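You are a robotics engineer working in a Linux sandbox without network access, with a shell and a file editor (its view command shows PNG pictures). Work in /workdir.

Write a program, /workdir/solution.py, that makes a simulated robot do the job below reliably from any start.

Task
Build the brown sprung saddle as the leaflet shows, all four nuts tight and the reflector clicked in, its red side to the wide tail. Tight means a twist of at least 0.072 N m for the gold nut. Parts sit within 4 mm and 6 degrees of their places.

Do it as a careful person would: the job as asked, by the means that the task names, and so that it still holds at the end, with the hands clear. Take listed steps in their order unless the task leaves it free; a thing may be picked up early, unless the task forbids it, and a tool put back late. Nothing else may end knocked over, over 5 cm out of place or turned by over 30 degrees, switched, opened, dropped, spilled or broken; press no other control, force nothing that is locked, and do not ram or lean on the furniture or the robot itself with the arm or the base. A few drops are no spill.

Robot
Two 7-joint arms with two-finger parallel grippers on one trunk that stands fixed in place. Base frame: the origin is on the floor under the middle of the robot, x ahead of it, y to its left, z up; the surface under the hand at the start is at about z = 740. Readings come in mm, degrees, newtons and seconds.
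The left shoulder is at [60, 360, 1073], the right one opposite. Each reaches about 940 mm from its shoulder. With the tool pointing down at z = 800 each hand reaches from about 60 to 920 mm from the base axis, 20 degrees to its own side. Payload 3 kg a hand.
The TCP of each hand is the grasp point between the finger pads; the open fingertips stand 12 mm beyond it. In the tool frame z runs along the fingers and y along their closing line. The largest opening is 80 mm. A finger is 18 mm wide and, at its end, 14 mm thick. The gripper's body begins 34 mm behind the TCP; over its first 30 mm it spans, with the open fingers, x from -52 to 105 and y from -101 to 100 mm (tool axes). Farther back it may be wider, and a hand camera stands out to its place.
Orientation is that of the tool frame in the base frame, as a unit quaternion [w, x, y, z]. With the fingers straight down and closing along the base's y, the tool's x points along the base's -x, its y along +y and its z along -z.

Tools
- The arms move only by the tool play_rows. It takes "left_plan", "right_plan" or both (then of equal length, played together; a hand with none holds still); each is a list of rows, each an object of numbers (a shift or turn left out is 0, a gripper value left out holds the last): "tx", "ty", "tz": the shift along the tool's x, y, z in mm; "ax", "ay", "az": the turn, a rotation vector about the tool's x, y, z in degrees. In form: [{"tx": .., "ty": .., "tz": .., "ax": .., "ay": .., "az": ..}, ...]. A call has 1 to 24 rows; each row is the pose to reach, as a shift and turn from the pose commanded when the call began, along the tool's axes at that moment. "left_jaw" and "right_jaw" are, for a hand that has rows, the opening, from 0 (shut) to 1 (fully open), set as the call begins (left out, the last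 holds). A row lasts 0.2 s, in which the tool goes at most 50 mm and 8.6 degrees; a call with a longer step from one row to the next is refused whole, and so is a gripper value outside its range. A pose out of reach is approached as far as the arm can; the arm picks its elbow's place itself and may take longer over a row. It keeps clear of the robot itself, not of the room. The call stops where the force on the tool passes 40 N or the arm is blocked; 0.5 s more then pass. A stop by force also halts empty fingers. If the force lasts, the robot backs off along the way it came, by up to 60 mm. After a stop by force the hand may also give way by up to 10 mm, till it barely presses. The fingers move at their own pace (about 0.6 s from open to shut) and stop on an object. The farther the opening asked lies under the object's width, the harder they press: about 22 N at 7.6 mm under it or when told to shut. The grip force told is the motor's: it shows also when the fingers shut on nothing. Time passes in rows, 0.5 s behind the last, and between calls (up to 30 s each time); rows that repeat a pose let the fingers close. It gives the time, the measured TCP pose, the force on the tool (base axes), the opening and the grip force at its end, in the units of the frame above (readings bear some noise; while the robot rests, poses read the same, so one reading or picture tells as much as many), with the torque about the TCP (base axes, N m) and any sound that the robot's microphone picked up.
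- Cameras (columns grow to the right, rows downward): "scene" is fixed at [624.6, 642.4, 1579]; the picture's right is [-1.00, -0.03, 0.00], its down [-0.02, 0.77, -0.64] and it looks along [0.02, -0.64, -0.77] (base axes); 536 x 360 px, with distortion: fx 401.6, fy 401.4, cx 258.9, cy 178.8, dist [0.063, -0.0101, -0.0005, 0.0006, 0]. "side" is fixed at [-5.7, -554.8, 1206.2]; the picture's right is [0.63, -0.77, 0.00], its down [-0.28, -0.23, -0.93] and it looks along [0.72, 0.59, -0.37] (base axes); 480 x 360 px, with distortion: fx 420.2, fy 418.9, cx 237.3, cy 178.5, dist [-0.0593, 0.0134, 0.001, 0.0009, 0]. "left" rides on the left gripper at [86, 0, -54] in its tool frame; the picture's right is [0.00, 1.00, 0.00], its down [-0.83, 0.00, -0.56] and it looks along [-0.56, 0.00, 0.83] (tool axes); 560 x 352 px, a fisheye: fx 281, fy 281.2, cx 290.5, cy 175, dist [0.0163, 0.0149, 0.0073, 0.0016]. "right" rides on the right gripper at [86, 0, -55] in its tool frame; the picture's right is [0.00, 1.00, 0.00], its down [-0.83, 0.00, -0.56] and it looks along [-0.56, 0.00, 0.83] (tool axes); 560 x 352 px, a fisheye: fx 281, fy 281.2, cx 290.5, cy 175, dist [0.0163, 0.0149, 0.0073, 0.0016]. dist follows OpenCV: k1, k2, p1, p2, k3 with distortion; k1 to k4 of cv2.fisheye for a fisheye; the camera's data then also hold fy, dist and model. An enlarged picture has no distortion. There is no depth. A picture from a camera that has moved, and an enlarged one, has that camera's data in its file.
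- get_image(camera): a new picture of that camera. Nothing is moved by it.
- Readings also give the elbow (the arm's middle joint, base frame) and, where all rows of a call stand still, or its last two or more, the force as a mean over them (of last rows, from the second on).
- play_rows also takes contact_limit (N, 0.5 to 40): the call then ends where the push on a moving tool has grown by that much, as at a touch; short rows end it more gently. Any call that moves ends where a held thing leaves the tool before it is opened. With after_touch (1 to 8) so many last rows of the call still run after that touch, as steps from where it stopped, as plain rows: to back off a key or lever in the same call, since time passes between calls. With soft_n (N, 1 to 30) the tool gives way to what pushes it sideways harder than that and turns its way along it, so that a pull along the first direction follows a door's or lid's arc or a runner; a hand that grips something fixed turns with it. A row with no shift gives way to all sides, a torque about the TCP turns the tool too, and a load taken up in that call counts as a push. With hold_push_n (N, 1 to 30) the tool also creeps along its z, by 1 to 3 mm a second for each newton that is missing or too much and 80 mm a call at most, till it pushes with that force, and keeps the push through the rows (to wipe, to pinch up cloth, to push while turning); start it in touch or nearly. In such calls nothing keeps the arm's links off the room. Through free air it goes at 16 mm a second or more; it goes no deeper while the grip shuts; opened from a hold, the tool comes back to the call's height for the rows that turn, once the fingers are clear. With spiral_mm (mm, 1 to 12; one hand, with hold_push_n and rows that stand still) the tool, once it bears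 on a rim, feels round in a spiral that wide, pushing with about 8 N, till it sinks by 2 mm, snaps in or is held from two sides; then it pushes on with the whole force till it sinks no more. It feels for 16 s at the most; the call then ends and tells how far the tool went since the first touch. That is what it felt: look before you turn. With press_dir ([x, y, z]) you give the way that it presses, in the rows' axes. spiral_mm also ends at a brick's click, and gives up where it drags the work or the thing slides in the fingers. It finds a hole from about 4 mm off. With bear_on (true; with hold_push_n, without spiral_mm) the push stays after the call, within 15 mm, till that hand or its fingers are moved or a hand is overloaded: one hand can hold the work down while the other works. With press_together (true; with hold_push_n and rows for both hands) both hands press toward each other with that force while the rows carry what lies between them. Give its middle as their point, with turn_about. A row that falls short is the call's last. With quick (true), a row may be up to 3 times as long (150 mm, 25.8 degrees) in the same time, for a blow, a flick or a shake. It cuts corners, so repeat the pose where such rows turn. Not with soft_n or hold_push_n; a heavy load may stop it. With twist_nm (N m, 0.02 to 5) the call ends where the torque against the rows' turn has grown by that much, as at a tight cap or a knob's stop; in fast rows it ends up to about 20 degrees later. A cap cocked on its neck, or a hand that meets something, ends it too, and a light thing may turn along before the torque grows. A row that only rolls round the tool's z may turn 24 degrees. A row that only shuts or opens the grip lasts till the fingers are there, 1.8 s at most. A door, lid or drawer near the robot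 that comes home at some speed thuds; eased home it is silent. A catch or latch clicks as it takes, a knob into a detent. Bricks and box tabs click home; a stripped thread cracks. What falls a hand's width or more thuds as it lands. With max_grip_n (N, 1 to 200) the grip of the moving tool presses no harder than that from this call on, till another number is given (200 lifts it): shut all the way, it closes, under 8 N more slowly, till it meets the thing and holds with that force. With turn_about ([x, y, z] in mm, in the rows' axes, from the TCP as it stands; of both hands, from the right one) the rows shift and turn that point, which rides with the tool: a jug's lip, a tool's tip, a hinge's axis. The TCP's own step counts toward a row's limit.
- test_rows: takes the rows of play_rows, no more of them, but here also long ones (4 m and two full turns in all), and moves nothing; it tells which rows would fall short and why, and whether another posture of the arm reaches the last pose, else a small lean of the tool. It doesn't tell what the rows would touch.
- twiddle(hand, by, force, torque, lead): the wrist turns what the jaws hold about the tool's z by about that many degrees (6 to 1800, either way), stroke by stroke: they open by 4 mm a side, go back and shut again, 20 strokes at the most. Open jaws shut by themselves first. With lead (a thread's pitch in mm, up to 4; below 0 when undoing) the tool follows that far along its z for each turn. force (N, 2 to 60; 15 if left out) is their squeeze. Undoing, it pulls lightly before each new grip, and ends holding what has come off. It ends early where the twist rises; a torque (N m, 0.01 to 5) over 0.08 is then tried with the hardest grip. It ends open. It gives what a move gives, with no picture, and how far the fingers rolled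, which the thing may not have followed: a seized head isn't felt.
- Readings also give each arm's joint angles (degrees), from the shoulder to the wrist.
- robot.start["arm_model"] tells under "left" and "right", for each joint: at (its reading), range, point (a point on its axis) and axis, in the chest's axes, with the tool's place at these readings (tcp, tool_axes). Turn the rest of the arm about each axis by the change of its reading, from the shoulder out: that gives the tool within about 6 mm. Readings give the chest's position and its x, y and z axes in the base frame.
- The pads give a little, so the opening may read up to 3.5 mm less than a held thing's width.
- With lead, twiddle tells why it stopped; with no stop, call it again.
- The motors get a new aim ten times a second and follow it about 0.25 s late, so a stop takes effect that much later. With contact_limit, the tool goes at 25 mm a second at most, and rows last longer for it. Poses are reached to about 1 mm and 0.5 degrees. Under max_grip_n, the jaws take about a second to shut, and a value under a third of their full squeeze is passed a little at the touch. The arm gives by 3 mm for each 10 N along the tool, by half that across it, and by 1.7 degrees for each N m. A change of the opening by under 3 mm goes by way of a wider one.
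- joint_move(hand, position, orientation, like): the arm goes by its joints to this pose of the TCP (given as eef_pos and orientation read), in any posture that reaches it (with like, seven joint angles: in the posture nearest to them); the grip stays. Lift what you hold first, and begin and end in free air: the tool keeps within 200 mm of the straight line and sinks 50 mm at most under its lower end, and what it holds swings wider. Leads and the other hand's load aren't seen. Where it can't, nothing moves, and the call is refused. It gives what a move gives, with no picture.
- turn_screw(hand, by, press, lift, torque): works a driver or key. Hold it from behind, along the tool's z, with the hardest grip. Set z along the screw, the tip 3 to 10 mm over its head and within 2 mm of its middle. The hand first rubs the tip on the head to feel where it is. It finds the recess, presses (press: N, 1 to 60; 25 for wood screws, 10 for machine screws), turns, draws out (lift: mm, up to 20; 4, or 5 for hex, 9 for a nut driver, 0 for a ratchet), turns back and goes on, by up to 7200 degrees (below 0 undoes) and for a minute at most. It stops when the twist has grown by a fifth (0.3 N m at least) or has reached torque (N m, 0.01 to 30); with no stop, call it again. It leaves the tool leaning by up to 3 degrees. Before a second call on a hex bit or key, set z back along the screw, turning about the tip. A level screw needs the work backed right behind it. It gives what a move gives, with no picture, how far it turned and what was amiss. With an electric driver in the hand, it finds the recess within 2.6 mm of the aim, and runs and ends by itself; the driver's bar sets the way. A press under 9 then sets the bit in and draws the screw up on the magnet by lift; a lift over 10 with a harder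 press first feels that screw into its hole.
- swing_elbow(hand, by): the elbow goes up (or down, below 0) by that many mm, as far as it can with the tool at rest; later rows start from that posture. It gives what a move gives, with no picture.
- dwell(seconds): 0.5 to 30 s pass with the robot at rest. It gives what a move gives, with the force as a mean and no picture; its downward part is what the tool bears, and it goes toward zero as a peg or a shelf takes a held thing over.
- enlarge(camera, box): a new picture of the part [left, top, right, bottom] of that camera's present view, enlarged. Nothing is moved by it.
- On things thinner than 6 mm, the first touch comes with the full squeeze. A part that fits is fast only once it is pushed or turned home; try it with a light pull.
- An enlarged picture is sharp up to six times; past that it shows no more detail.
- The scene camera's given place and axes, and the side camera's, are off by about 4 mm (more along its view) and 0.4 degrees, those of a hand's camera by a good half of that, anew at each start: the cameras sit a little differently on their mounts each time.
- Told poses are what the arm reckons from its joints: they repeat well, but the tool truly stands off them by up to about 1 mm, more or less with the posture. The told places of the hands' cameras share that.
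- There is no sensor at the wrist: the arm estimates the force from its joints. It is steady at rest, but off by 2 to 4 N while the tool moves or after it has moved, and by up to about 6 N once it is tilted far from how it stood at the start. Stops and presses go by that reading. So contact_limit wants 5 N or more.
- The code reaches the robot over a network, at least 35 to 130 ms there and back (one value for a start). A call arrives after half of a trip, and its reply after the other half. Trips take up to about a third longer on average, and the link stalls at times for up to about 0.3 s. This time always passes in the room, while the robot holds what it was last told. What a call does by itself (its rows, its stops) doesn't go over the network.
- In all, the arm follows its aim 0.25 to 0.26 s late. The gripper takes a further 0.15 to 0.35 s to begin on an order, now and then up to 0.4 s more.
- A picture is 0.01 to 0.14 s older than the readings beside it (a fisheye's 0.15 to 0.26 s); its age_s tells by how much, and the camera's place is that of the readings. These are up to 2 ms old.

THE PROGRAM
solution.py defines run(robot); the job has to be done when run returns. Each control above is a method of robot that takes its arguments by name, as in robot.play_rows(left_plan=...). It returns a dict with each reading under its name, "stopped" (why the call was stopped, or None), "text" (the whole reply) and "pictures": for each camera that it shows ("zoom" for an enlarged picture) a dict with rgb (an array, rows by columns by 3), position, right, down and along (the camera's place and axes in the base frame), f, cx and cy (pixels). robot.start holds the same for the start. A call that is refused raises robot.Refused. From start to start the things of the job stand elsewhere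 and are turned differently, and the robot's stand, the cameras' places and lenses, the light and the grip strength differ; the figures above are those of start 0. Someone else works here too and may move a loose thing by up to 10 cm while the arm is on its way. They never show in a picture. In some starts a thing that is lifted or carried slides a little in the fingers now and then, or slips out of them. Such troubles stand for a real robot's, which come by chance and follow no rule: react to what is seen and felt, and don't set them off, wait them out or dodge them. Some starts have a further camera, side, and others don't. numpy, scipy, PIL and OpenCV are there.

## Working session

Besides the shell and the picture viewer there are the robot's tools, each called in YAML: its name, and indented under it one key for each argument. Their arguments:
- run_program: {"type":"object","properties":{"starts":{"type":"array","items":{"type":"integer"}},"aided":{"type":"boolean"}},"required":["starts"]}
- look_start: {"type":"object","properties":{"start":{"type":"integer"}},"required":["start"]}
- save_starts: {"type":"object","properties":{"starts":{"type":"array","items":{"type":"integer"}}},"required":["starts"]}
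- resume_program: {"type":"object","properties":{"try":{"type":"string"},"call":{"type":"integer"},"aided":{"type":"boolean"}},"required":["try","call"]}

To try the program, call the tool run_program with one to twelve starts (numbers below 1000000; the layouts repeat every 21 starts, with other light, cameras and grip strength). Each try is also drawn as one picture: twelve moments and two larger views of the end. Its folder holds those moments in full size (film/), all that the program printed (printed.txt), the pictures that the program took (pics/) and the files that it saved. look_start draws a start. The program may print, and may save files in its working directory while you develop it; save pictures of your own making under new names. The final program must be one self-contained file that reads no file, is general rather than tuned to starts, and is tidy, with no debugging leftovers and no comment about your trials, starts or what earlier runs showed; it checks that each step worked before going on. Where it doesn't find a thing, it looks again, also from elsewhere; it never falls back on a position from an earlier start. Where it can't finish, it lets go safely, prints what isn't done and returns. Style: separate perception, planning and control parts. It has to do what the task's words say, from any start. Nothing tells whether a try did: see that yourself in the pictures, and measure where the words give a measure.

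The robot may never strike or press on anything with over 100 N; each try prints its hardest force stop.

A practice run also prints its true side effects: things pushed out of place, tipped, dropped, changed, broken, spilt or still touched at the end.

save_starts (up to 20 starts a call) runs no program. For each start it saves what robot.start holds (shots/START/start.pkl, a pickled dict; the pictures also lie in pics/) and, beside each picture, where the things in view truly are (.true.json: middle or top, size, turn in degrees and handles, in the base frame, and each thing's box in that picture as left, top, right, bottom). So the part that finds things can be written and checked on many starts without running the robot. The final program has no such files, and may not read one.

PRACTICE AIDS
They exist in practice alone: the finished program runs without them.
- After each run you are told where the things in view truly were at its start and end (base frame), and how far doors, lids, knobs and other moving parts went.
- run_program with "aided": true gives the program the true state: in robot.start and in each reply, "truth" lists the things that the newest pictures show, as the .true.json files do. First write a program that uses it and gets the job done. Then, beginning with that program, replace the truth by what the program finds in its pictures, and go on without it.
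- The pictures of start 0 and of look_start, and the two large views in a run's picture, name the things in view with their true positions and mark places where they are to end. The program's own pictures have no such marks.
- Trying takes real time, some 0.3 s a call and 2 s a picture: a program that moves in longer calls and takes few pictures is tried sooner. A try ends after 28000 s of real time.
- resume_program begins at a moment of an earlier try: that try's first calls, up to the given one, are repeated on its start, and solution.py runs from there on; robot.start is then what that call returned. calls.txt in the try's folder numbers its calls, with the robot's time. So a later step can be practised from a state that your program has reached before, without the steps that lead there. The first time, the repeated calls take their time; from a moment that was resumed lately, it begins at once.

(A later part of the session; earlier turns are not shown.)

```bash
cd /workdir; cat src/26_find.py src/42_crew.py
```

```text
class Chart:
    """The views laid over a piece of the ground: how yellow, dark, shiny and red each place looks."""

    HEIGHT, CELL = 14.0, 2

    def __init__(self, views, ground, centre, half, screens):
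        self.corner = np.round(centre[:2] - half)
        points = np.zeros((4 * int(half[0] / 2), 4 * int(half[1] / 2), 3))
        points[..., :2] = np.moveaxis(np.indices(points.shape[:2]), 0, -1) + self.corner
        points[..., 2] = ground.under(points) + self.HEIGHT
        self.points, coarse = points[1::self.CELL, 1::self.CELL], points[2::4, 2::4]
        sums, self.weight = dict.fromkeys((YELLOW, DARK, GLINT, RED), 0), np.zeros(self.points.shape[:2], np.float32)
        for view in views:
            seen = view.sees(coarse.reshape(-1, 3), screens).reshape(coarse.shape[:2]).astype(np.uint8)
            steep = unit(view.eye - coarse)[..., 2] ** 6 * view.f[0] / np.linalg.norm(view.eye - coarse, axis=-1)
            weight = cv2.resize(cv2.erode(seen, disc(1)) * steep, self.weight.shape[::-1], interpolation=cv2.INTER_NEAREST)
            pixels = cv2.resize(view.pixels(self.points.reshape(-1, 3)).reshape(*weight.shape, 2), points.shape[1::-1])
            blur = max(0.5, 0.4 * view.f[0] / (view.eye[2] - points[0, 0, 2]))
            self.weight += weight
            for look, amount in self._looks(view.sample(pixels, blur)).items():
                sums[look] = sums[look] + weight * amount
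        self.looks = {look: (total / np.maximum(self.weight, 1e-6)).astype(np.float32) for look, total in sums.items()}

    def _looks(self, rgb):
        def shrunk(values):
            return cv2.resize(values, self.weight.shape[::-1], interpolation=cv2.INTER_AREA)

        light = np.log(rgb[..., 1] + 15)
        yellow = shrunk(np.clip((yellowness(rgb) - 0.26) / 0.15, 0, 1))
        dark = np.clip((cv2.morphologyEx(shrunk(light), cv2.MORPH_BLACKHAT, disc(13)) - 0.3) / 0.35, 0, 1)
        tinted = np.clip((np.abs(rgb[..., 0] - rgb[..., 2]) / (rgb[..., 0] + rgb[..., 2] + 20) - 0.15) / 0.1, 0, 1)
        ridges = np.clip(cv2.morphologyEx(light, cv2.MORPH_TOPHAT, disc(3)) / 0.3 - 0.2, 0, 1)
        shine = cv2.dilate(shrunk(ridges), disc(1)) * (1 - cv2.dilate(shrunk(tinted), disc(1)))
        red = shrunk(np.clip((redness(rgb) - 0.12) / 0.1, 0, 1)) * (1 - yellow)
        return {YELLOW: yellow, DARK: dark, GLINT: shine, RED: red}

    def erase(self, things, margin, looks=(YELLOW, DARK, GLINT)):
        """Wipes out what the things themselves put on the chart."""
        blank = Relief(self.corner, np.zeros(np.array(self.weight.shape) * self.CELL))
        covered = blank.with_things(things).under(self.points, margin) > 0
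        for look in looks:
            self.looks[look][covered] = 0

    def peaks(self, look, stencils, apart, least, most):
        """The best matches of the stencils: the place of each, and its score for every stencil."""
        scores = np.array([cv2.filter2D(self.looks[look], -1, s, borderType=cv2.BORDER_CONSTANT) for s in stencils])
        best, found = scores.max(0) * (self.weight > 0), []
        while len(found) < most and best.max() > least:
            i, j = np.unravel_index(best.argmax(), best.shape)
            found.append((self.points[i, j] - self.HEIGHT * UP, scores[:, i, j]))
            cv2.circle(best, (int(j), int(i)), int(apart / self.CELL), 0, -1)
        return found


def stencil(inside, band):
    """A filter that gives the mean over the cells inside, less the mean over a band round them."""
    inside = inside.astype(np.uint8)
    around = cv2.dilate(inside, disc(band + 1)) - cv2.dilate(inside, disc(1))
    return (inside / inside.sum() - around / around.sum()).astype(np.float32)


def top_view(shape, at):
    """Which cells of a chart the shape covers when it stands at the chart's middle."""
    half = 2 * int(0.5 * np.linalg.norm(shape.corners(), axis=1).max() + 8)
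    return Relief(np.full(2, -half), np.full((2 * half + 1,) * 2, -99.0)).with_things([(shape, at)]).heights[::2, ::2] > -99


@functools.lru_cache(maxsize=None)
def lies_of(kind):
    """The ways in which a kind may lie, as (number of its rest, pose, stencil)."""
    lies = [(k, spin(turn) @ rest) for k, rest in enumerate(kind.rests)
            for turn in range(0, 360, 15 if not kind.turns else 30 if abs(rest[2, 2]) < 0.5 else 360)]
    return [(k, lie, stencil(top_view(kind.bulk, lie), 3)) for k, lie in lies]


def best_views(views, point, screens, most=3):
    """The views that show a point best, from different places."""
    probes = point + np.vstack([ring(12, 10, 6), 15 * UP])
    worth = [view.sees(probes, screens).mean() ** 2 * view.f[0] / np.linalg.norm(view.eye - point) for view in views]
    chosen = []
    for k in np.argsort(worth)[::-1]:
        if worth[k] > 0.1 * max(worth) and all(np.linalg.norm(views[k].eye - other.eye) > 15 for other in chosen):
            chosen.append(views[k])
    return chosen[:most]


def fit_part(kind, guess, views, screens, shift, tilt, turn):
    """Fits a part that may be off the guess by about so many mm and degrees."""
    shift = np.broadcast_to(shift, 3)
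    reach = 2.4 * max(shift.max(), np.radians(max(tilt, 0 if kind.turns else turn)) * kind.radius / 2)
    fit = fit_shape(kind.shape, guess, views, [*shift, tilt, tilt, turn], reach, screens, kind.tolerance)
    return Part(kind, fit.at, fit.support * min(1.0, fit.count / 40))


def facing(part, views, screens=()):
    """The part, turned round if it is the reflector and the views show its red side on the other face."""
    votes = 0
    for view, side in itertools.product(views if part.kind is REFLECTOR else (), (-1, 1)):
        points = carry(part.at, block((5.5 * side,), (-16, -8, 0, 8, 16), (0, 6, 12)))
        points = points[view.sees(points, screens)]
        if len(points) and side * part.at[:3, 0] @ unit(view.eye - points[0]) > 0.15:
            votes -= side * np.sign(redness(view.sample(view.pixels(points)[None], 1)) - 0.2).sum()
    return part if votes >= 0 else Part(part.kind, part.at @ spin(180), part.support)


def is_seated(part, seat):
    askew = angle(part.at[:3, 2], seat[:3, 2]) if part.kind.turns else twist_between(part.at, seat)
    return part.support > 1.5 * part.kind.doubtful and distance(part.at, seat) < 3.5 and askew < 5


def guesses(kind, place, scores):
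    """The poses worth trying for a kind whose stencils scored so at a place."""
    lies, found = lies_of(kind), []
    for rest in range(len(kind.rests)):
        ranked = sorted((k for k, lie in enumerate(lies) if lie[0] == rest), key=lambda k: -scores[k])
        if scores[ranked[0]] > (0.85 if kind is RAIL else 0.5) * scores.max():
            found += [shifted(lies[ranked[0]][1], place) @ variant for variant in kind.variants(rest)]
    return found


def identify(kinds, place, scores, views, screens):
    """The part among the kinds that best explains the views of a place."""
    tries = [fit_part(kind, guess, views, screens, (4, 4, 5), kind.wobble, kind.whirl)
             for kind, score in zip(kinds, scores) for guess in guesses(kind, place, score)]
    tries.sort(key=lambda part: -part.support)
    tries += [fit_part(part.kind, part.at, views, screens, 2, part.kind.wobble / 2, part.kind.whirl / 2) for part in tries[:3]]
    return max(tries, key=lambda part: part.support)


def spot_parts(scene, views, centre, half, hunches=()):
    """The loose parts that the views show within a rectangle; a hunch stands unless a better part is found in its place."""
    built = [(part.kind.bulk, scene.saddle @ part.at) for part in scene.fitted]
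    screens = scene.furniture()[1:] + built
    chart = Chart(views, scene.ground, centre, np.asarray(half), screens + [(WORK_BOARD, scene.board), (STUDS_SHAPE, scene.saddle)])
    chart.erase(built, 6)
    chart.erase([(Shape(6).wire(RIM.wires[:, :3], 12), scene.saddle), (STUDS_SHAPE, scene.saddle)], 2, (DARK, GLINT))
    found = []
    for group in ([LARGE_CAP, SMALL_CAP], [RAIL], [WIDE_SPRING, SLIM_SPRING], [NUT], [REFLECTOR]):
        kinds = [kind for kind in group if scene.missing(kind)]
        if not kinds:
            continue
        stencils = [[lie[2] for lie in lies_of(kind)] for kind in kinds]
        most = sum(scene.missing(kind) for kind in kinds) + 4
        for place, scores in chart.peaks(kinds[0].look, sum(stencils, []), 1.8 * kinds[0].radius, kinds[0].faintest, most):
            near = best_views(views, place, screens)
            if not near:
                continue
            place[2] = (place[2] + scene.fixtures.under(place, 4)) / 2 if kinds != [NUT] else scene.fixtures.under(place, 8)
            part = identify(kinds, place, np.split(scores, len(kinds)), near, screens + [(p.kind.bulk, p.at) for p in found])
            part.score = scores.max()
            if part.support > part.kind.doubtful and all(distance(part.at, other.at) > 14 for other in found):
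                found.append(part)
                chart.erase([(part.kind.bulk, part.at)], 9)
    for hunch in hunches:
        rivals = [part for part in found if distance(part.at, hunch.at) < 14]
        if hunch.support > max([hunch.kind.doubtful] + [part.support for part in rivals]):
            found = [part for part in found if part not in rivals] + [hunch]
    return [facing(part, views, screens) for part in found]


def find_saddle(views, table):
    """The saddle's pose by its brown rim, or None."""
    ground = Relief(np.array([200, -500]), np.full((900, 1000), table - TABLE - 6))
    chart = Chart(views, ground, np.array([650, 0]), np.array([400, 450]), ())
    turns = [spin(turn) for turn in range(0, 360, 15)]
    rim = Shape(6).wire(RIM.wires[:, :3], 10)
    fits = []
    for place, scores in chart.peaks(RED, [stencil(top_view(rim, turn), 5) for turn in turns], 60, 0.1, 2):
        for flip in (spin(0), spin(180)):
            guess = pose([*place[:2], table - TABLE]) @ turns[scores.argmax()] @ flip
            fits.append(fit_shape(RIM, guess, views, [10, 10, 4, 0.3, 0.3, 8], 30, tolerance=2))
    best = max(fits, key=lambda fit: fit.support, default=None)
    return best.at if best and best.support > 0.2 else None


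def find_leaflet(views, board):
    """The leaflet's pose, searched for beyond the saddle, or None."""
    starts = itertools.product((200, 260, 320), (-120, -40, 40, 120), (-12, 12))
    fits = [fit_shape(LEAFLET, board @ pose((x, y, TABLE), (0, 0, turn)), views, [25, 30, 2, 0.3, 0.3, 7], 60,
                      [(SHELL, board)], 2) for x, y, turn in starts]
    best = max(fits, key=lambda fit: fit.support)
    return best.at if best.support > 0.3 else None


def find_mount(views):
    """The camera's true pose on the hand, from views of the open fingers told in the tool's frame."""
    fit = fit_shape(pads_shape(WIDEST), pose(MOUNT[:3, 3]), views, [2.5, 2.5, 2.5, 0.2, 0.2, 0.2], 8, tolerance=0.12)
    return Fit(pose(MOUNT[:3, 3]) @ inverse(fit.at) @ MOUNT, fit.support, fit.count)


def fit_saddle(scene, views, shift, rise, turn, screens=()):
    """The saddle's pose by its studs and socket, from where it was last seen."""
    screens = [(SHELL, scene.saddle), *scene.parts(), *screens]
    return fit_shape(STUDS_SHAPE, scene.saddle, views, [shift, shift, rise, 0.05, 0.05, turn], 2.5 * shift, screens)


def fit_held(held, views):
    """The pose of the part in the fingers, from views told in the tool's frame."""
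    kind = held.kind

    def fitted(guess, shift, swivel):
        freedom = [shift, 0.3, shift, 0.7, swivel, 0.7]
        fit = fit_shape(kind.shape, guess, views, freedom, 2.5 * shift, tolerance=kind.tolerance)
        return Part(kind, fit.at, fit.support)

    near = fitted(held.at, 1.5, 2)
    slid = max((fitted(pose(turn=(0, swivel, 0)) @ held.at, 4, 6) for swivel in (-14, 0, 14)), key=lambda part: part.support)
    slid = fitted(slid.at, 1.5, 2)
    return facing(slid if slid.support > 1.15 * near.support else near, views)


class Crew:
    """Gets the two arms about, one at a time, and keeps the scene up to date with what they see."""

    def __init__(self, robot):
        self.robot = robot
        self.arms = [Arm(robot, "left"), Arm(robot, "right")]
        self.scene = None
        self.shunned = []  # tool poses that have come to nothing
        self.surveys = 0

    def _go(self, arm, goal, opening=None, rest=0):
        for _ in range(3):
            corners = plan_route(arm, goal, self.scene.relief()) if self.scene else [goal]
            if arm.follow(corners, opening, rest):
                return
        self.shunned.append(goal)
        raise Trouble(f"the {arm.name} arm could not get to its place")

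    def travel(self, arm, goal, opening=None, rest=0):
        for other in self.arms:
            if other is not arm:
                self.park(other)
        arm.parked = False
        self._go(arm, goal, opening, rest)

    def park(self, arm):
        if not arm.parked:
            self._go(arm, arm.reach.parking, None if arm.held else WIDEST)
            arm.parked = True

    def withdraw(self, arm):
        """Lifts the hand clear of everything, gently at first."""
        rise = lacking(arm, arm.aim, self.scene.relief())[0]
        if rise > 0:
            top = arm.reach.pulled_in(raised(arm.aim, rise + 1), 716)
            arm.play([raised(arm.aim, min(rise, step)) for step in (2, 6, 12, 20, 32)] + arm.reach.path(
                raised(arm.aim, min(rise, 32)), top, 25))

    def views_of(self, target, radius, preferred=None):
        """Two close views of a place."""
        relief = self.scene.relief()
        plans = {arm: plan_vantage(arm, target, radius, relief, self.shunned) for arm in self.arms}
        arm = min(plans, key=lambda arm: plans[arm][1] + arm.parked + 4 * (arm is not preferred))
        if plans[arm][1] >= NEVER:
            raise Trouble("no hand can look there")
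        views = []
        for tool in plans[arm][0]:
            self.travel(arm, tool, WIDEST, rest=2)
            views.append(arm.look(around(target, radius)))
        return views

    def views_over(self, arm, tool, rise, points):
        """Two views of some points and of the fingers, from over a tool pose and to both sides of it."""
        sides = sorted((tool @ pose((0, aside, 0)) for aside in (-25, 25)), key=lambda T: distance(T, arm.aim))
        rise = max(rise, lacking(arm, sides + [tool], self.scene.relief()).max() + 0.5)
        views = []
        for side in sides:
            self.travel(arm, arm.reach.pulled_in(raised(side, rise), 716), None if arm.held else WIDEST, rest=2)
            held = carry(arm.aim @ arm.held.at, arm.held.kind.bulk.corners()) if arm.held else points
            views.append(arm.look(np.vstack([points, held + 6, held - 6])))
        return views

    def find_work(self):
        """Finds the saddle and the leaflet, and learns how the hands' cameras sit."""
        views = [View(told(picture), picture) for picture in self.robot.start["pictures"].values()]
        fixed = [name for name in self.robot.start["pictures"] if name not in ("left", "right")]
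        for arm in self.arms:
            self.park(arm)
        pictures = [self.robot.get_image(camera=name)["pictures"][name] for name in fixed]
        room = [View(told(picture), picture) for picture in pictures]
        saddle = find_saddle(views + room, TABLE_TOP)
        for arm, place in itertools.product(self.arms, ((400, 200, 1200), (550, 100, 1200))):
            if saddle is None:
                self.travel(arm, pose(np.multiply(place, (1, arm.reach.side, 1))) @ DOWN, rest=2)
                views.append(arm.look(box=SURVEY_BOX))
                saddle = find_saddle(views[-2:], TABLE_TOP)
        if saddle is None:
            raise Trouble("the saddle is not to be seen")
        self.scene = Scene(saddle, find_leaflet(room, saddle))
        views = self._sweep()
        for shift, rise, turn in ((6, 3, 2), (12, 6, 6), (12, 6, 6)):
            fit = fit_saddle(self.scene, self.views_of(saddle[:3, 3] + (-20, 0, 35), 105), shift, rise, turn)
            if fit.support > 0.3:
                self.scene = Scene(fit.at, self.scene.leaflet if self.scene.leaflet is not None else find_leaflet(views, fit.at))
                return self._chart(views)
            self.shunned += [arm.aim for arm in self.arms]
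        raise Trouble("the saddle's studs are not to be seen")

    def _sweep(self):
        views = []
        for arm in sorted(self.arms, key=lambda arm: arm.parked):
            for tool in survey_poses(arm.reach, self.scene.board, self.surveys):
                self.travel(arm, aloft(arm, tool, self.scene.relief()), WIDEST, rest=2)
                if arm.mount is MOUNT:
                    arm.calibrate()
                views.append(arm.look(box=SURVEY_BOX))
        self.surveys += 1
        return views

    def _chart(self, views):
        self.scene.take_in(spot_parts(self.scene, views, self.scene.board[:3, 3] + (20, 0, 0), (280, 470)))

    def survey(self):
        """Looks over the whole work place for loose parts."""
        self._chart(self._sweep())

    def inspect(self, part, arm):
        """Looks closely at where a part is thought to be; returns what lies there now, or None."""
        scene, place = self.scene, part.at[:3, 3]
        radius = part.kind.radius + (35 if part.support else 90)
        views = self.views_of(place, radius, arm)
        scene.loose.remove(part)
        again = fit_part(part.kind, part.at, views, scene.screens(), 3, part.kind.wobble / 2, part.kind.whirl / 2)
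        found = spot_parts(scene, views, place, (radius + 30, radius + 30), [again])
        for other in found:
            other.close = distance(other.at, part.at) < radius - other.kind.radius
        scene.take_in(found)
        return min((other for other in found if other.kind is part.kind and other.close),
                   key=lambda other: distance(other.at, part.at), default=None)
```

```bash
cd /workdir; cat src/30_plan.py src/40_arm.py
```

```text
# ======================================================================================================================
# Planning
# ======================================================================================================================

GAPE = 12.0  # how much wider than a part the fingers open round it
CRUISE = 12.0  # the room that a travelling hand keeps under itself
NUT_GAPE, FIRST_STROKE = 22.0, 120  # the opening with which the fingers turn back round a nut; the stroke that starts it
NEVER = 1e3  # the cost of what cannot be done


def raised(T, by):
    return shifted(T, by * UP)


def screwed(degrees):
    """How a nut moves when it is turned clockwise."""
    return pose((0, 0, -PITCH * degrees / 360), (0, 0, -degrees))


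def gripped(reading, width):
    """Whether the fingers read as they do when shut on something of that width."""
    return -3.5 < reading - width < 0.5


class Reach:
    """Which tool poses suit one arm."""

    LONGEST, HAND, OFFSET, TURN = 712.0, 206.8, 88.0, 145.0

    def __init__(self, shoulder):
        self.shoulder = shoulder
        self.side = np.sign(shoulder[1])
        self.parking = pose(shoulder + (340, 90 * self.side, 40)) @ DOWN

    def wrist(self, tools):
        axes = tools[..., :3, 2]
        tops = tools[..., :3, 3] - self.HAND * axes
        inward = self.shoulder - tops
        return tops + self.OFFSET * unit(inward - axes * (inward * axes).sum(-1, keepdims=True))

    def stretch(self, tools):
        return np.linalg.norm(self.wrist(tools) - self.shoulder, axis=-1)

    def turn(self, tools):
        """The tool's turn about the vertical: the middle of the wrist's range there, and how far it is from that."""
        A, out = tools @ DOWN, self.wrist(tools) - self.shoulder
        middle = np.degrees(np.arctan2(out[..., 1], out[..., 0])) - 45 * self.side
        return middle, wrapped(np.degrees(np.arctan2(A[..., 1, 0] - A[..., 0, 1], A[..., 0, 0] + A[..., 1, 1])) - middle)

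    def strain(self, tools):
        stretch, turn = self.stretch(tools), np.abs(self.turn(tools)[1])
        cost = (np.maximum(stretch - 685, 0) / 15) ** 2 + (np.maximum(turn - 100, 0) / 35) ** 2
        return np.where((stretch > self.LONGEST) | (turn > self.TURN), NEVER, cost)

    def effort(self, start, tools):
        """The cost of turning the hand from the start to each pose."""
        return np.abs(sum(self.turn(tools)) - sum(self.turn(start))) / 120

    def pulled_in(self, tool, longest=LONGEST):
        """The pose, moved toward the shoulder as far as it takes to reach it."""
        for _ in range(3):
            inward = unit((self.shoulder - self.wrist(tool)) * (1, 1, 0))
            tool = shifted(tool, inward * max(0.0, self.stretch(tool) - longest))
        return tool

    def path(self, start, goal, step, turn_step=8.0):
        """Poses along a straight line, turning the way that keeps the wrist within its range."""
        turns = [sum(self.turn(T)) for T in (start, goal)]
        leans = [rotvec(T @ DOWN @ spin(-turn)) for T, turn in zip((start, goal), turns)]
        swept = np.hypot(turns[1] - turns[0], np.linalg.norm(leans[1] - leans[0]))
        count = max(1, int(np.ceil(max(distance(start, goal) / step, swept / turn_step))))
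        while True:
            poses = [pose(start[:3, 3] + s * (goal - start)[:3, 3], leans[0] + s * (leans[1] - leans[0]))
                     @ spin(turns[0] + s * (turns[1] - turns[0])) @ DOWN for s in np.linspace(0, 1, count + 1)]
            if all(twist_between(a, b) < turn_step + 0.3 for a, b in zip(poses, poses[1:])):
                return poses[1:]
            count += 1


def skin(corners, spacing):
    """Points over the faces of a six-sided body, given as two rectangles of four corners."""
    grid = np.reshape(corners, (2, 2, 2, 3))
    for axis in range(3):
        count = int(np.ceil(np.linalg.norm(np.diff(grid, axis=axis), axis=-1).max() / spacing)) + 1
        grid = np.linspace(grid.take(0, axis), grid.take(1, axis), count, axis=axis)
    outer = np.ones(grid.shape[:3], bool)
    outer[1:-1, 1:-1, 1:-1] = False
    return grid[outer]


@functools.lru_cache(maxsize=None)
def hand_points(inner, outer):
    """Points on the pads, and on the rest of the hand, for fingers that sweep between two openings."""
    pad, shank = finger_blocks(inner, outer)
    pad, shank = skin(pad, 4.5), skin(shank, 9)
    return (np.vstack([pad, pad * (1, -1, 1)]),
            np.vstack([shank, shank * (1, -1, 1)] + [skin(body, 12) for body in PALM]))


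def gap_under(tools, points, relief, within):
    placed = np.float32(points) @ np.float32(tools[:, :3, :3]).swapaxes(1, 2) + np.float32(tools[:, None, :3, 3])
    return (placed[..., 2] - relief.under(placed, within)).min(1)


def headroom(reach, tools, relief, inner, outer, berth=0, held=None):
    """How far each tool pose could sink before the hand, what it holds or the forearm came too near anything."""
    tools = np.reshape(tools, (-1, 4, 4))
    pads, rest = hand_points(round(inner), round(outer))
    gaps = [gap_under(tools, pads, relief, 2 + berth) - 1, gap_under(tools, rest, relief, 5 + berth) - 3]
    if held is not None:
        gaps.append(gap_under(tools, carry(held.at, held.kind.bulk.corners()), relief, 5 + berth) - 2)
    wrists, underside = reach.wrist(tools), np.vstack([-UP, ring(0.75, -0.66, 6)])
    balls = [(tools[:, :3, 3] - back * tools[:, :3, 2], radius) for back, radius in ((150, 62), (reach.HAND, 58))]
    balls += [(wrists + length * unit(reach.shoulder - wrists), 58) for length in (0, 70, 140, 210)]
    for centres, radius in balls:
        points = centres[:, None] + radius * underside
        gaps.append((points[..., 2] - relief.under(points, 20)).min(1))
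    return np.min(gaps, axis=0)


def lacking(arm, tools, relief):
    """How much higher each pose has to be for the arm to travel there."""
    return CRUISE - headroom(arm.reach, tools, relief, arm.width if arm.held else 0, WIDEST, 4, arm.held)


def aloft(arm, tool, relief, at_least=0.0):
    """The lowest pose over this one that the arm may travel to."""
    return raised(tool, max(at_least, lacking(arm, tool, relief)[0] + 0.5))


def plan_route(arm, goal, relief):
    """The corners of a free way to the goal: up as far as needed, across and down."""
    poses = np.array([arm.aim] + arm.reach.path(arm.aim, goal, 8, 4))
    lacks = lacking(arm, poses, relief)
    if lacks.max() < 2:
        return [goal]
    level = (poses[:, 2, 3] + lacks).max() + 8
    corners = [arm.reach.pulled_in(raised(T, level - T[2, 3]), 716) for T in (arm.aim, goal) if T[2, 3] < level]
    return corners + [goal]


def distaste(tools, shunned):
    """The cost of each tool pose for being like those that have come to nothing."""
    costs = np.zeros(len(tools))
    for failed in shunned:
        alike = np.einsum("nij,ij->n", tools[:, :3, :3], failed[:3, :3]) > 2.8
        costs += 5 * (alike & (np.linalg.norm(tools[:, :3, 3] - failed[:3, 3], axis=1) < 25))
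    return costs


def pose_costs(arm, tools, widths, relief, shunned=(), steepest=0.22):
    """The cost of standing at each tool pose round a part of that width, with room to open the fingers."""
    widths = np.broadcast_to(widths, len(tools))
    costs = arm.reach.strain(tools) + arm.reach.effort(arm.aim, tools) + distaste(tools, shunned)
    costs += NEVER * ((tools[:, 2, 2] > -0.6) | (np.abs(tools[:, 2, 1]) > steepest)) + 12 * np.abs(tools[:, 2, 1])
    for width in np.unique(widths):
        left = np.flatnonzero((costs < NEVER) & (widths == width))
        for berth, cost in ((0, NEVER), (2, 2.2), (4, 0.7)):
            if len(left):
                tight = headroom(arm.reach, tools[left], relief, width + 2, width + GAPE, berth) < 0
                costs[left[tight]] += cost
                left = left[~tight]
    return costs


def setting_costs(arm, kind, place, relief):
    """For each grip of a kind, the cost of setting the part down at a place with it, or of taking it up there."""
    costs = pose_costs(arm, place @ kind.grips, kind.widths, relief)
    return np.tile(costs.reshape(kind.turns, -1).min(0), kind.turns) if kind.turns else costs


class Pick:
    """A way to pick a part up, for its seat or else for a spare place on the board."""

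    def __init__(self, arm, at, tool, grip, width, cost, spare):
        self.arm, self.at, self.tool, self.grip, self.width, self.cost, self.spare = arm, at, tool, grip, width, cost, spare


def spare_places(scene, kind, relief, most=4):
    """Poses in which a part of this kind can rest on free places of the board, the roomiest first."""
    level = scene.board[2, 3] + BOARD
    room = cv2.distanceTransform((np.abs(relief.heights - level) < 3).astype(np.uint8), cv2.DIST_L2, 3)
    places = []
    for _ in range(most):
        i, j = np.unravel_index(room.argmax(), room.shape)
        if room[i, j] > kind.radius + 12:
            places += [pose([*(relief.corner + (i, j)), level]) @ spin(turn) @ kind.rests[rest] for rest in kind.stands
                       for turn in range(0, 360, 360 if kind.turns and rest == 0 else 30)]
        cv2.circle(room, (int(j), int(i)), 90, 0, -1)
    return places


def takings(arms, part, relief, shunned, skews):
    """The arm, the part's pose, the tool's poses and their costs, for each way of going for a part."""
    kind, found = part.kind, []
    for arm, at, skew in itertools.product(arms, kind.aliases(part.at), skews):
        tools = at @ kind.grips @ pose((0, 0, 6), skew) @ pose((0, 0, -6))
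        costs = pose_costs(arm, tools, kind.widths + np.linalg.norm(skew) / 4, relief, shunned, kind.steepest)
        if costs.min() < NEVER:
            found.append((arm, at, tools, costs + kind.costs + 1.5 * arm.parked + np.linalg.norm(skew) / 4))
    return found


def plan_pick(arms, scene, part, seat, shunned):
    """The cheapest way to pick the part up so that it can go on to its seat, at once or after a new grip; or None."""
    kind, relief, round_seat = part.kind, scene.relief(part), scene.relief_for(seat)
    ways = takings(arms, part, relief, shunned, [(0, 0, 0)])
    if min((costs.min() for *_, costs in ways), default=NEVER) > 6:
        ways += takings(arms, part, relief, shunned, kind.skews)
    if not ways:
        return None

    def cheapest(onward, spare):
        picks = [Pick(arm, at, tools[k], kind.grips[k], kind.widths[k], total[k], spare) for arm, at, tools, costs in ways
                 for total in [costs + onward[arm]] for k in [total.argmin()]]
        return min(picks, key=lambda pick: pick.cost)

    seating = {arm: setting_costs(arm, kind, scene.saddle @ seat, round_seat) + kind.costs for arm in arms}
    best = cheapest(seating, None)
    for spare in spare_places(scene, kind, relief) if best.cost > 9 else ():
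        there = {arm: setting_costs(arm, kind, spare, relief) for arm in arms}
        second = min((there[arm] + kind.costs + seating[arm]).min() for arm in arms)
        if second < NEVER or distance(spare, part.at) > 60:
            best = min(best, cheapest({arm: there[arm] + min(second, 40) + 3 for arm in arms}, spare), key=lambda pick: pick.cost)
    return best if best.cost < NEVER else None


def plan_setting(arm, place, relief, any_turn, sweep=0):
    """The turn of the held part, about its axis, with which to set it down at a place; or None.

    With a sweep, the hand is to have room for turning the part on by so many degrees.
    """
    turns = np.arange(0, 360, 10) if any_turn else np.zeros(1)
    tools = np.array([place @ spin(turn) @ inverse(arm.held.at) for turn in turns])
    costs = pose_costs(arm, tools, arm.width + 1, relief)
    for k in range(1, sweep // 10 + 1):
        costs = costs + np.minimum(np.roll(pose_costs(arm, tools, arm.width + 1, relief), k), 3) / 2
    return spin(turns[costs.argmin()]) if costs.min() < NEVER else None


def seating_pose(held, planned, place):
    """The tool's pose that puts the held part at a place; a round part keeps the turn that the planned pose gives it."""
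    if held.kind.turns:
        now = planned @ held.at
        place = pose(place[:3, 3], (swing(now[:3, 2], place[:3, 2]) @ now)[:3, :3])
    return place @ inverse(held.at)


def hidden_share(eyes, points, relief):
    """For each eye, the share of the points that the relief hides from it."""
    rays = points + (eyes[:, None] - points) * np.linspace(0.08, 0.9, 40)[:, None, None, None]
    return (relief.under(rays) > rays[..., 2]).any(0).mean(1)


def plan_vantage(arm, target, radius, relief, shunned=()):
    """Two poses side by side from which the hand's camera sees the target well, and their cost."""
    sideways = np.cross(unit((target - arm.reach.shoulder) * (1, 1, 0)), UP)
    options = list(itertools.product(range(0, 360, 20), (0, 15, 30), (105, 140, 180, 230), (-45, 0, 45)))
    pairs = np.array([[pose(target, lean * sideways) @ spin(turn) @ DOWN @ pose((0, aside + half, -depth))
                       for half in (-50, 50)] for turn, lean, depth, aside in options])
    costs = np.array([lean / 12 + depth / 50 + abs(aside) / 60 for _, lean, depth, aside in options])
    probes = target + np.vstack([ring(radius, 0, 6), 0 * UP])
    for tools in pairs.swapaxes(0, 1):
        costs += arm.reach.strain(tools) / 2 + arm.reach.effort(arm.aim, tools) / 2 + NEVER * (lacking(arm, tools, relief) > 0)
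        costs += 6 * hidden_share((tools @ MOUNT)[:, :3, 3], probes, relief)
        for used in shunned:
            costs += 2 * (np.linalg.norm((tools @ MOUNT)[:, :3, 3] - (used @ MOUNT)[:3, 3], axis=1) < 70)
    return sorted(pairs[costs.argmin()], key=lambda tool: distance(tool, arm.aim)), costs.min()


class Strokes:
    """A run of equal strokes that turn a nut clockwise, each from the same grip."""

    def __init__(self, arm, grip, sweep, upright, cost):
        self.arm, self.grip, self.sweep, self.upright, self.cost = arm, grip, sweep, upright, cost
        self.total = min(720, 6 * sweep)


def plan_strokes(arms, scene, nut, shunned):
    """The best strokes for a nut on its stud, with room for it to come down meanwhile; or None."""
    turns, options, relief = np.arange(0, -360, -5), [], scene.relief(nut)
    descent = np.clip(nut.at[2, 3] - NUT_SEAT, 0, 2 * PITCH)
    for arm, lean, (height, shallow) in itertools.product(arms, both_ways(7, 14, 21), ((-1.5, 0), (0, 1.2))):
        grips_ = np.array([grip_pose(turn, lean, height) for turn in turns])
        tools = scene.saddle @ nut.at @ grips_
        costs = arm.reach.strain(tools) + distaste(tools, shunned)
        costs += NEVER * (headroom(arm.reach, tools, relief, 14, NUT_GAPE) < descent)
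        for first, sweep in itertools.product(range(0, len(turns), 12), (60, 120, 180)):
            worst = np.roll(costs, -first)[:sweep // 5 + 1].max()
            cost = worst + 240 / sweep + shallow + abs(lean) / 5 + 2 * arm.parked + arm.reach.effort(arm.aim, tools[first]) / 3
            options.append(Strokes(arm, grips_[first], sweep, lean == 0, cost))
    best = min(options, key=lambda strokes: strokes.cost)
    return best if best.cost < NEVER else None


def survey_poses(reach, board, round_):
    """Poses from which one arm looks over its half of the work place; each round looks from elsewhere."""
    rounds = [[(-190, 230, 210, 0), (-60, 250, 210, 0), (70, 210, 210, 0)],
              [(120, 70, 230, 80), (110, 300, 200, 80), (-110, 320, 200, 80), (-120, 40, 230, 80)],
              [(-230, 60, 250, 0), (-150, 400, 230, 0), (60, 400, 230, 0), (130, 60, 260, 0)]]
    return [reach.pulled_in(board @ pose((x, reach.side * y, z), (0, 0, -reach.side * turn)) @ DOWN, 700)
            for x, y, z, turn in rounds[round_ % len(rounds)]]


# ======================================================================================================================
# Control
# ======================================================================================================================

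class Trouble(Exception):
    """A step has not gone as planned."""


def told(picture):
    """The camera's pose as the picture's data give it."""
    return pose(picture["position"], rotvec(np.c_[picture["right"], picture["down"], picture["along"]]))


def rows_for(start, poses):
    """The poses as rows of shifts and turns from the start."""
    rows, last = [], np.zeros(3)
    for step in inverse(start) @ np.array(poses):
        turn = rotvec(step)
        last = turn - 360 * unit(turn) if turn @ last < -90 ** 2 else turn
        rows.append(dict(zip(("tx", "ty", "tz", "ax", "ay", "az"), np.round(np.r_[step[:3, 3], last], 3).tolist())))
    return rows


class Arm:
    """One arm with its gripper and its camera. Its aim is the pose that it was last sent to; at is where it reads to be."""

    def __init__(self, robot, name):
        self.robot, self.name = robot, name
        self.reach = Reach(np.add(robot.start["chest position"], robot.start["arm_model"][name]["point"][0]))
        self.camera = robot.start["pictures"][name]
        self.mount, self.held, self.parked = MOUNT, None, False
        self.aim = told(self.camera) @ inverse(MOUNT)
        self._bias = robot.start[f"{name}_eef_pos"] - self.aim[:3, 3]
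        self._read(robot.start)

    def _read(self, reply):
        turn = Rotation.from_quat(np.roll(reply[f"{self.name}_orientation"], -1)).as_matrix()
        self.at = pose(reply[f"{self.name}_eef_pos"] - self._bias, turn)
        self.width, self.heard = reply[f"{self.name}_gripper_width"], reply["text"].partition("heard:")[2].split("\n")[0]

    def play(self, poses, opening=None, **limits):
        """Takes the tool through the poses, a row each; tells whether it came to the last one."""
        jaw = {} if opening is None else {f"{self.name}_jaw": float(min(opening / WIDEST, 1))}
        for first in range(0, len(poses), 24):
            some, width = poses[first:first + 24], self.width
            reply = self.robot.play_rows(**{f"{self.name}_plan": rows_for(self.aim, some)}, **jaw, **limits)
            self._read(reply)
            came = not reply["stopped"] and distance(self.at, some[-1]) < 6 and twist_between(self.at, some[-1]) < 3
            self.aim = some[-1] if came else self.at
            if self.held and (self.width < width - 4 or self.width < 3):
                raise Slip(self)
            if not came:
                return False
        return True

    def follow(self, corners, opening=None, rest=0):
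        """Goes briskly from corner to corner, and stays at the last for some rows."""
        poses = []
        for start, goal in zip([self.aim] + corners, corners):
            poses += self.reach.path(start, goal, 45) + [goal]
        return self.play(poses + corners[-1:] * rest, opening)

    def ease(self, goal, force=12):
        """Goes slowly to the goal, unless it touches something."""
        return self.play(self.reach.path(self.aim, goal, 5), contact_limit=force)

    def set_jaws(self, opening):
        self.play([self.aim], opening)

    def screw(self, axis, by, step, lead=0.0, opening=None, **limits):
        """Turns the tool clockwise about the z of the axis frame, sinking by the lead for each turn; tells how far it got."""
        start, angles = self.aim, np.linspace(0, by, int(np.ceil(abs(by) / step)) + 1)[opening is None:]
        poses = [axis @ pose((0, 0, -lead * a / 360), (0, 0, -a)) @ inverse(axis) @ start for a in angles]
        if self.play(poses, opening, **limits):
            return by
        return by / 2 + wrapped(-rotvec(self.at @ inverse(start)) @ axis[:3, 2] - by / 2)

    def look(self, points=None, box=None):
        """An enlarged view of some points, or of a box in the camera's picture."""
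        size = np.array(self.camera["rgb"].shape[1::-1])
        if box is None:
            pixels = Lens(self.aim @ self.mount, self.camera).pixels(points)
            box = [pixels.min(0), pixels.max(0)]
        low, high = np.reshape(box, (2, 2))
        box = np.r_[np.clip(low, 0, size - 40), np.clip(np.maximum(high, low + 40), 40, size)]
        reply = self.robot.enlarge(camera=self.name, box=np.rint(box).astype(int).tolist())
        picture = reply["pictures"]["zoom"]
        tool = told(picture) @ inverse(MOUNT)
        off = tool @ inverse(self.aim)
        share = 0.6 if distance(tool, self.aim) < 1.2 else 1.0
        self.aim = nudged(self.aim, share * np.r_[(tool - self.aim)[:3, 3], rotvec(off)])
        held = [(self.held.kind.bulk, tool @ self.held.at)] if self.held else []
        return View(tool @ self.mount, picture, [(hand_shape(round(self.width)), tool)] + held)

    def own(self, view):
        """One of this arm's views, told in the tool's frame."""
        return View(self.mount, view.picture, [(view.screens[0][0], pose())])

    def calibrate(self):
        """Finds how the camera sits on the hand; tells whether the open fingers showed clearly."""
        fit = find_mount([View(MOUNT, self.look(box=FINGERS_BOX).picture)])
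        if fit.support > 0.7:
            self.mount = fit.at
        return fit.support > 0.7


class Slip(Trouble):
    """A part has left the fingers."""

    def __init__(self, arm):
        super().__init__("it has slipped out of the fingers")
        self.part, arm.held = Part(arm.held.kind, arm.at @ arm.held.at, 0.0), None
```

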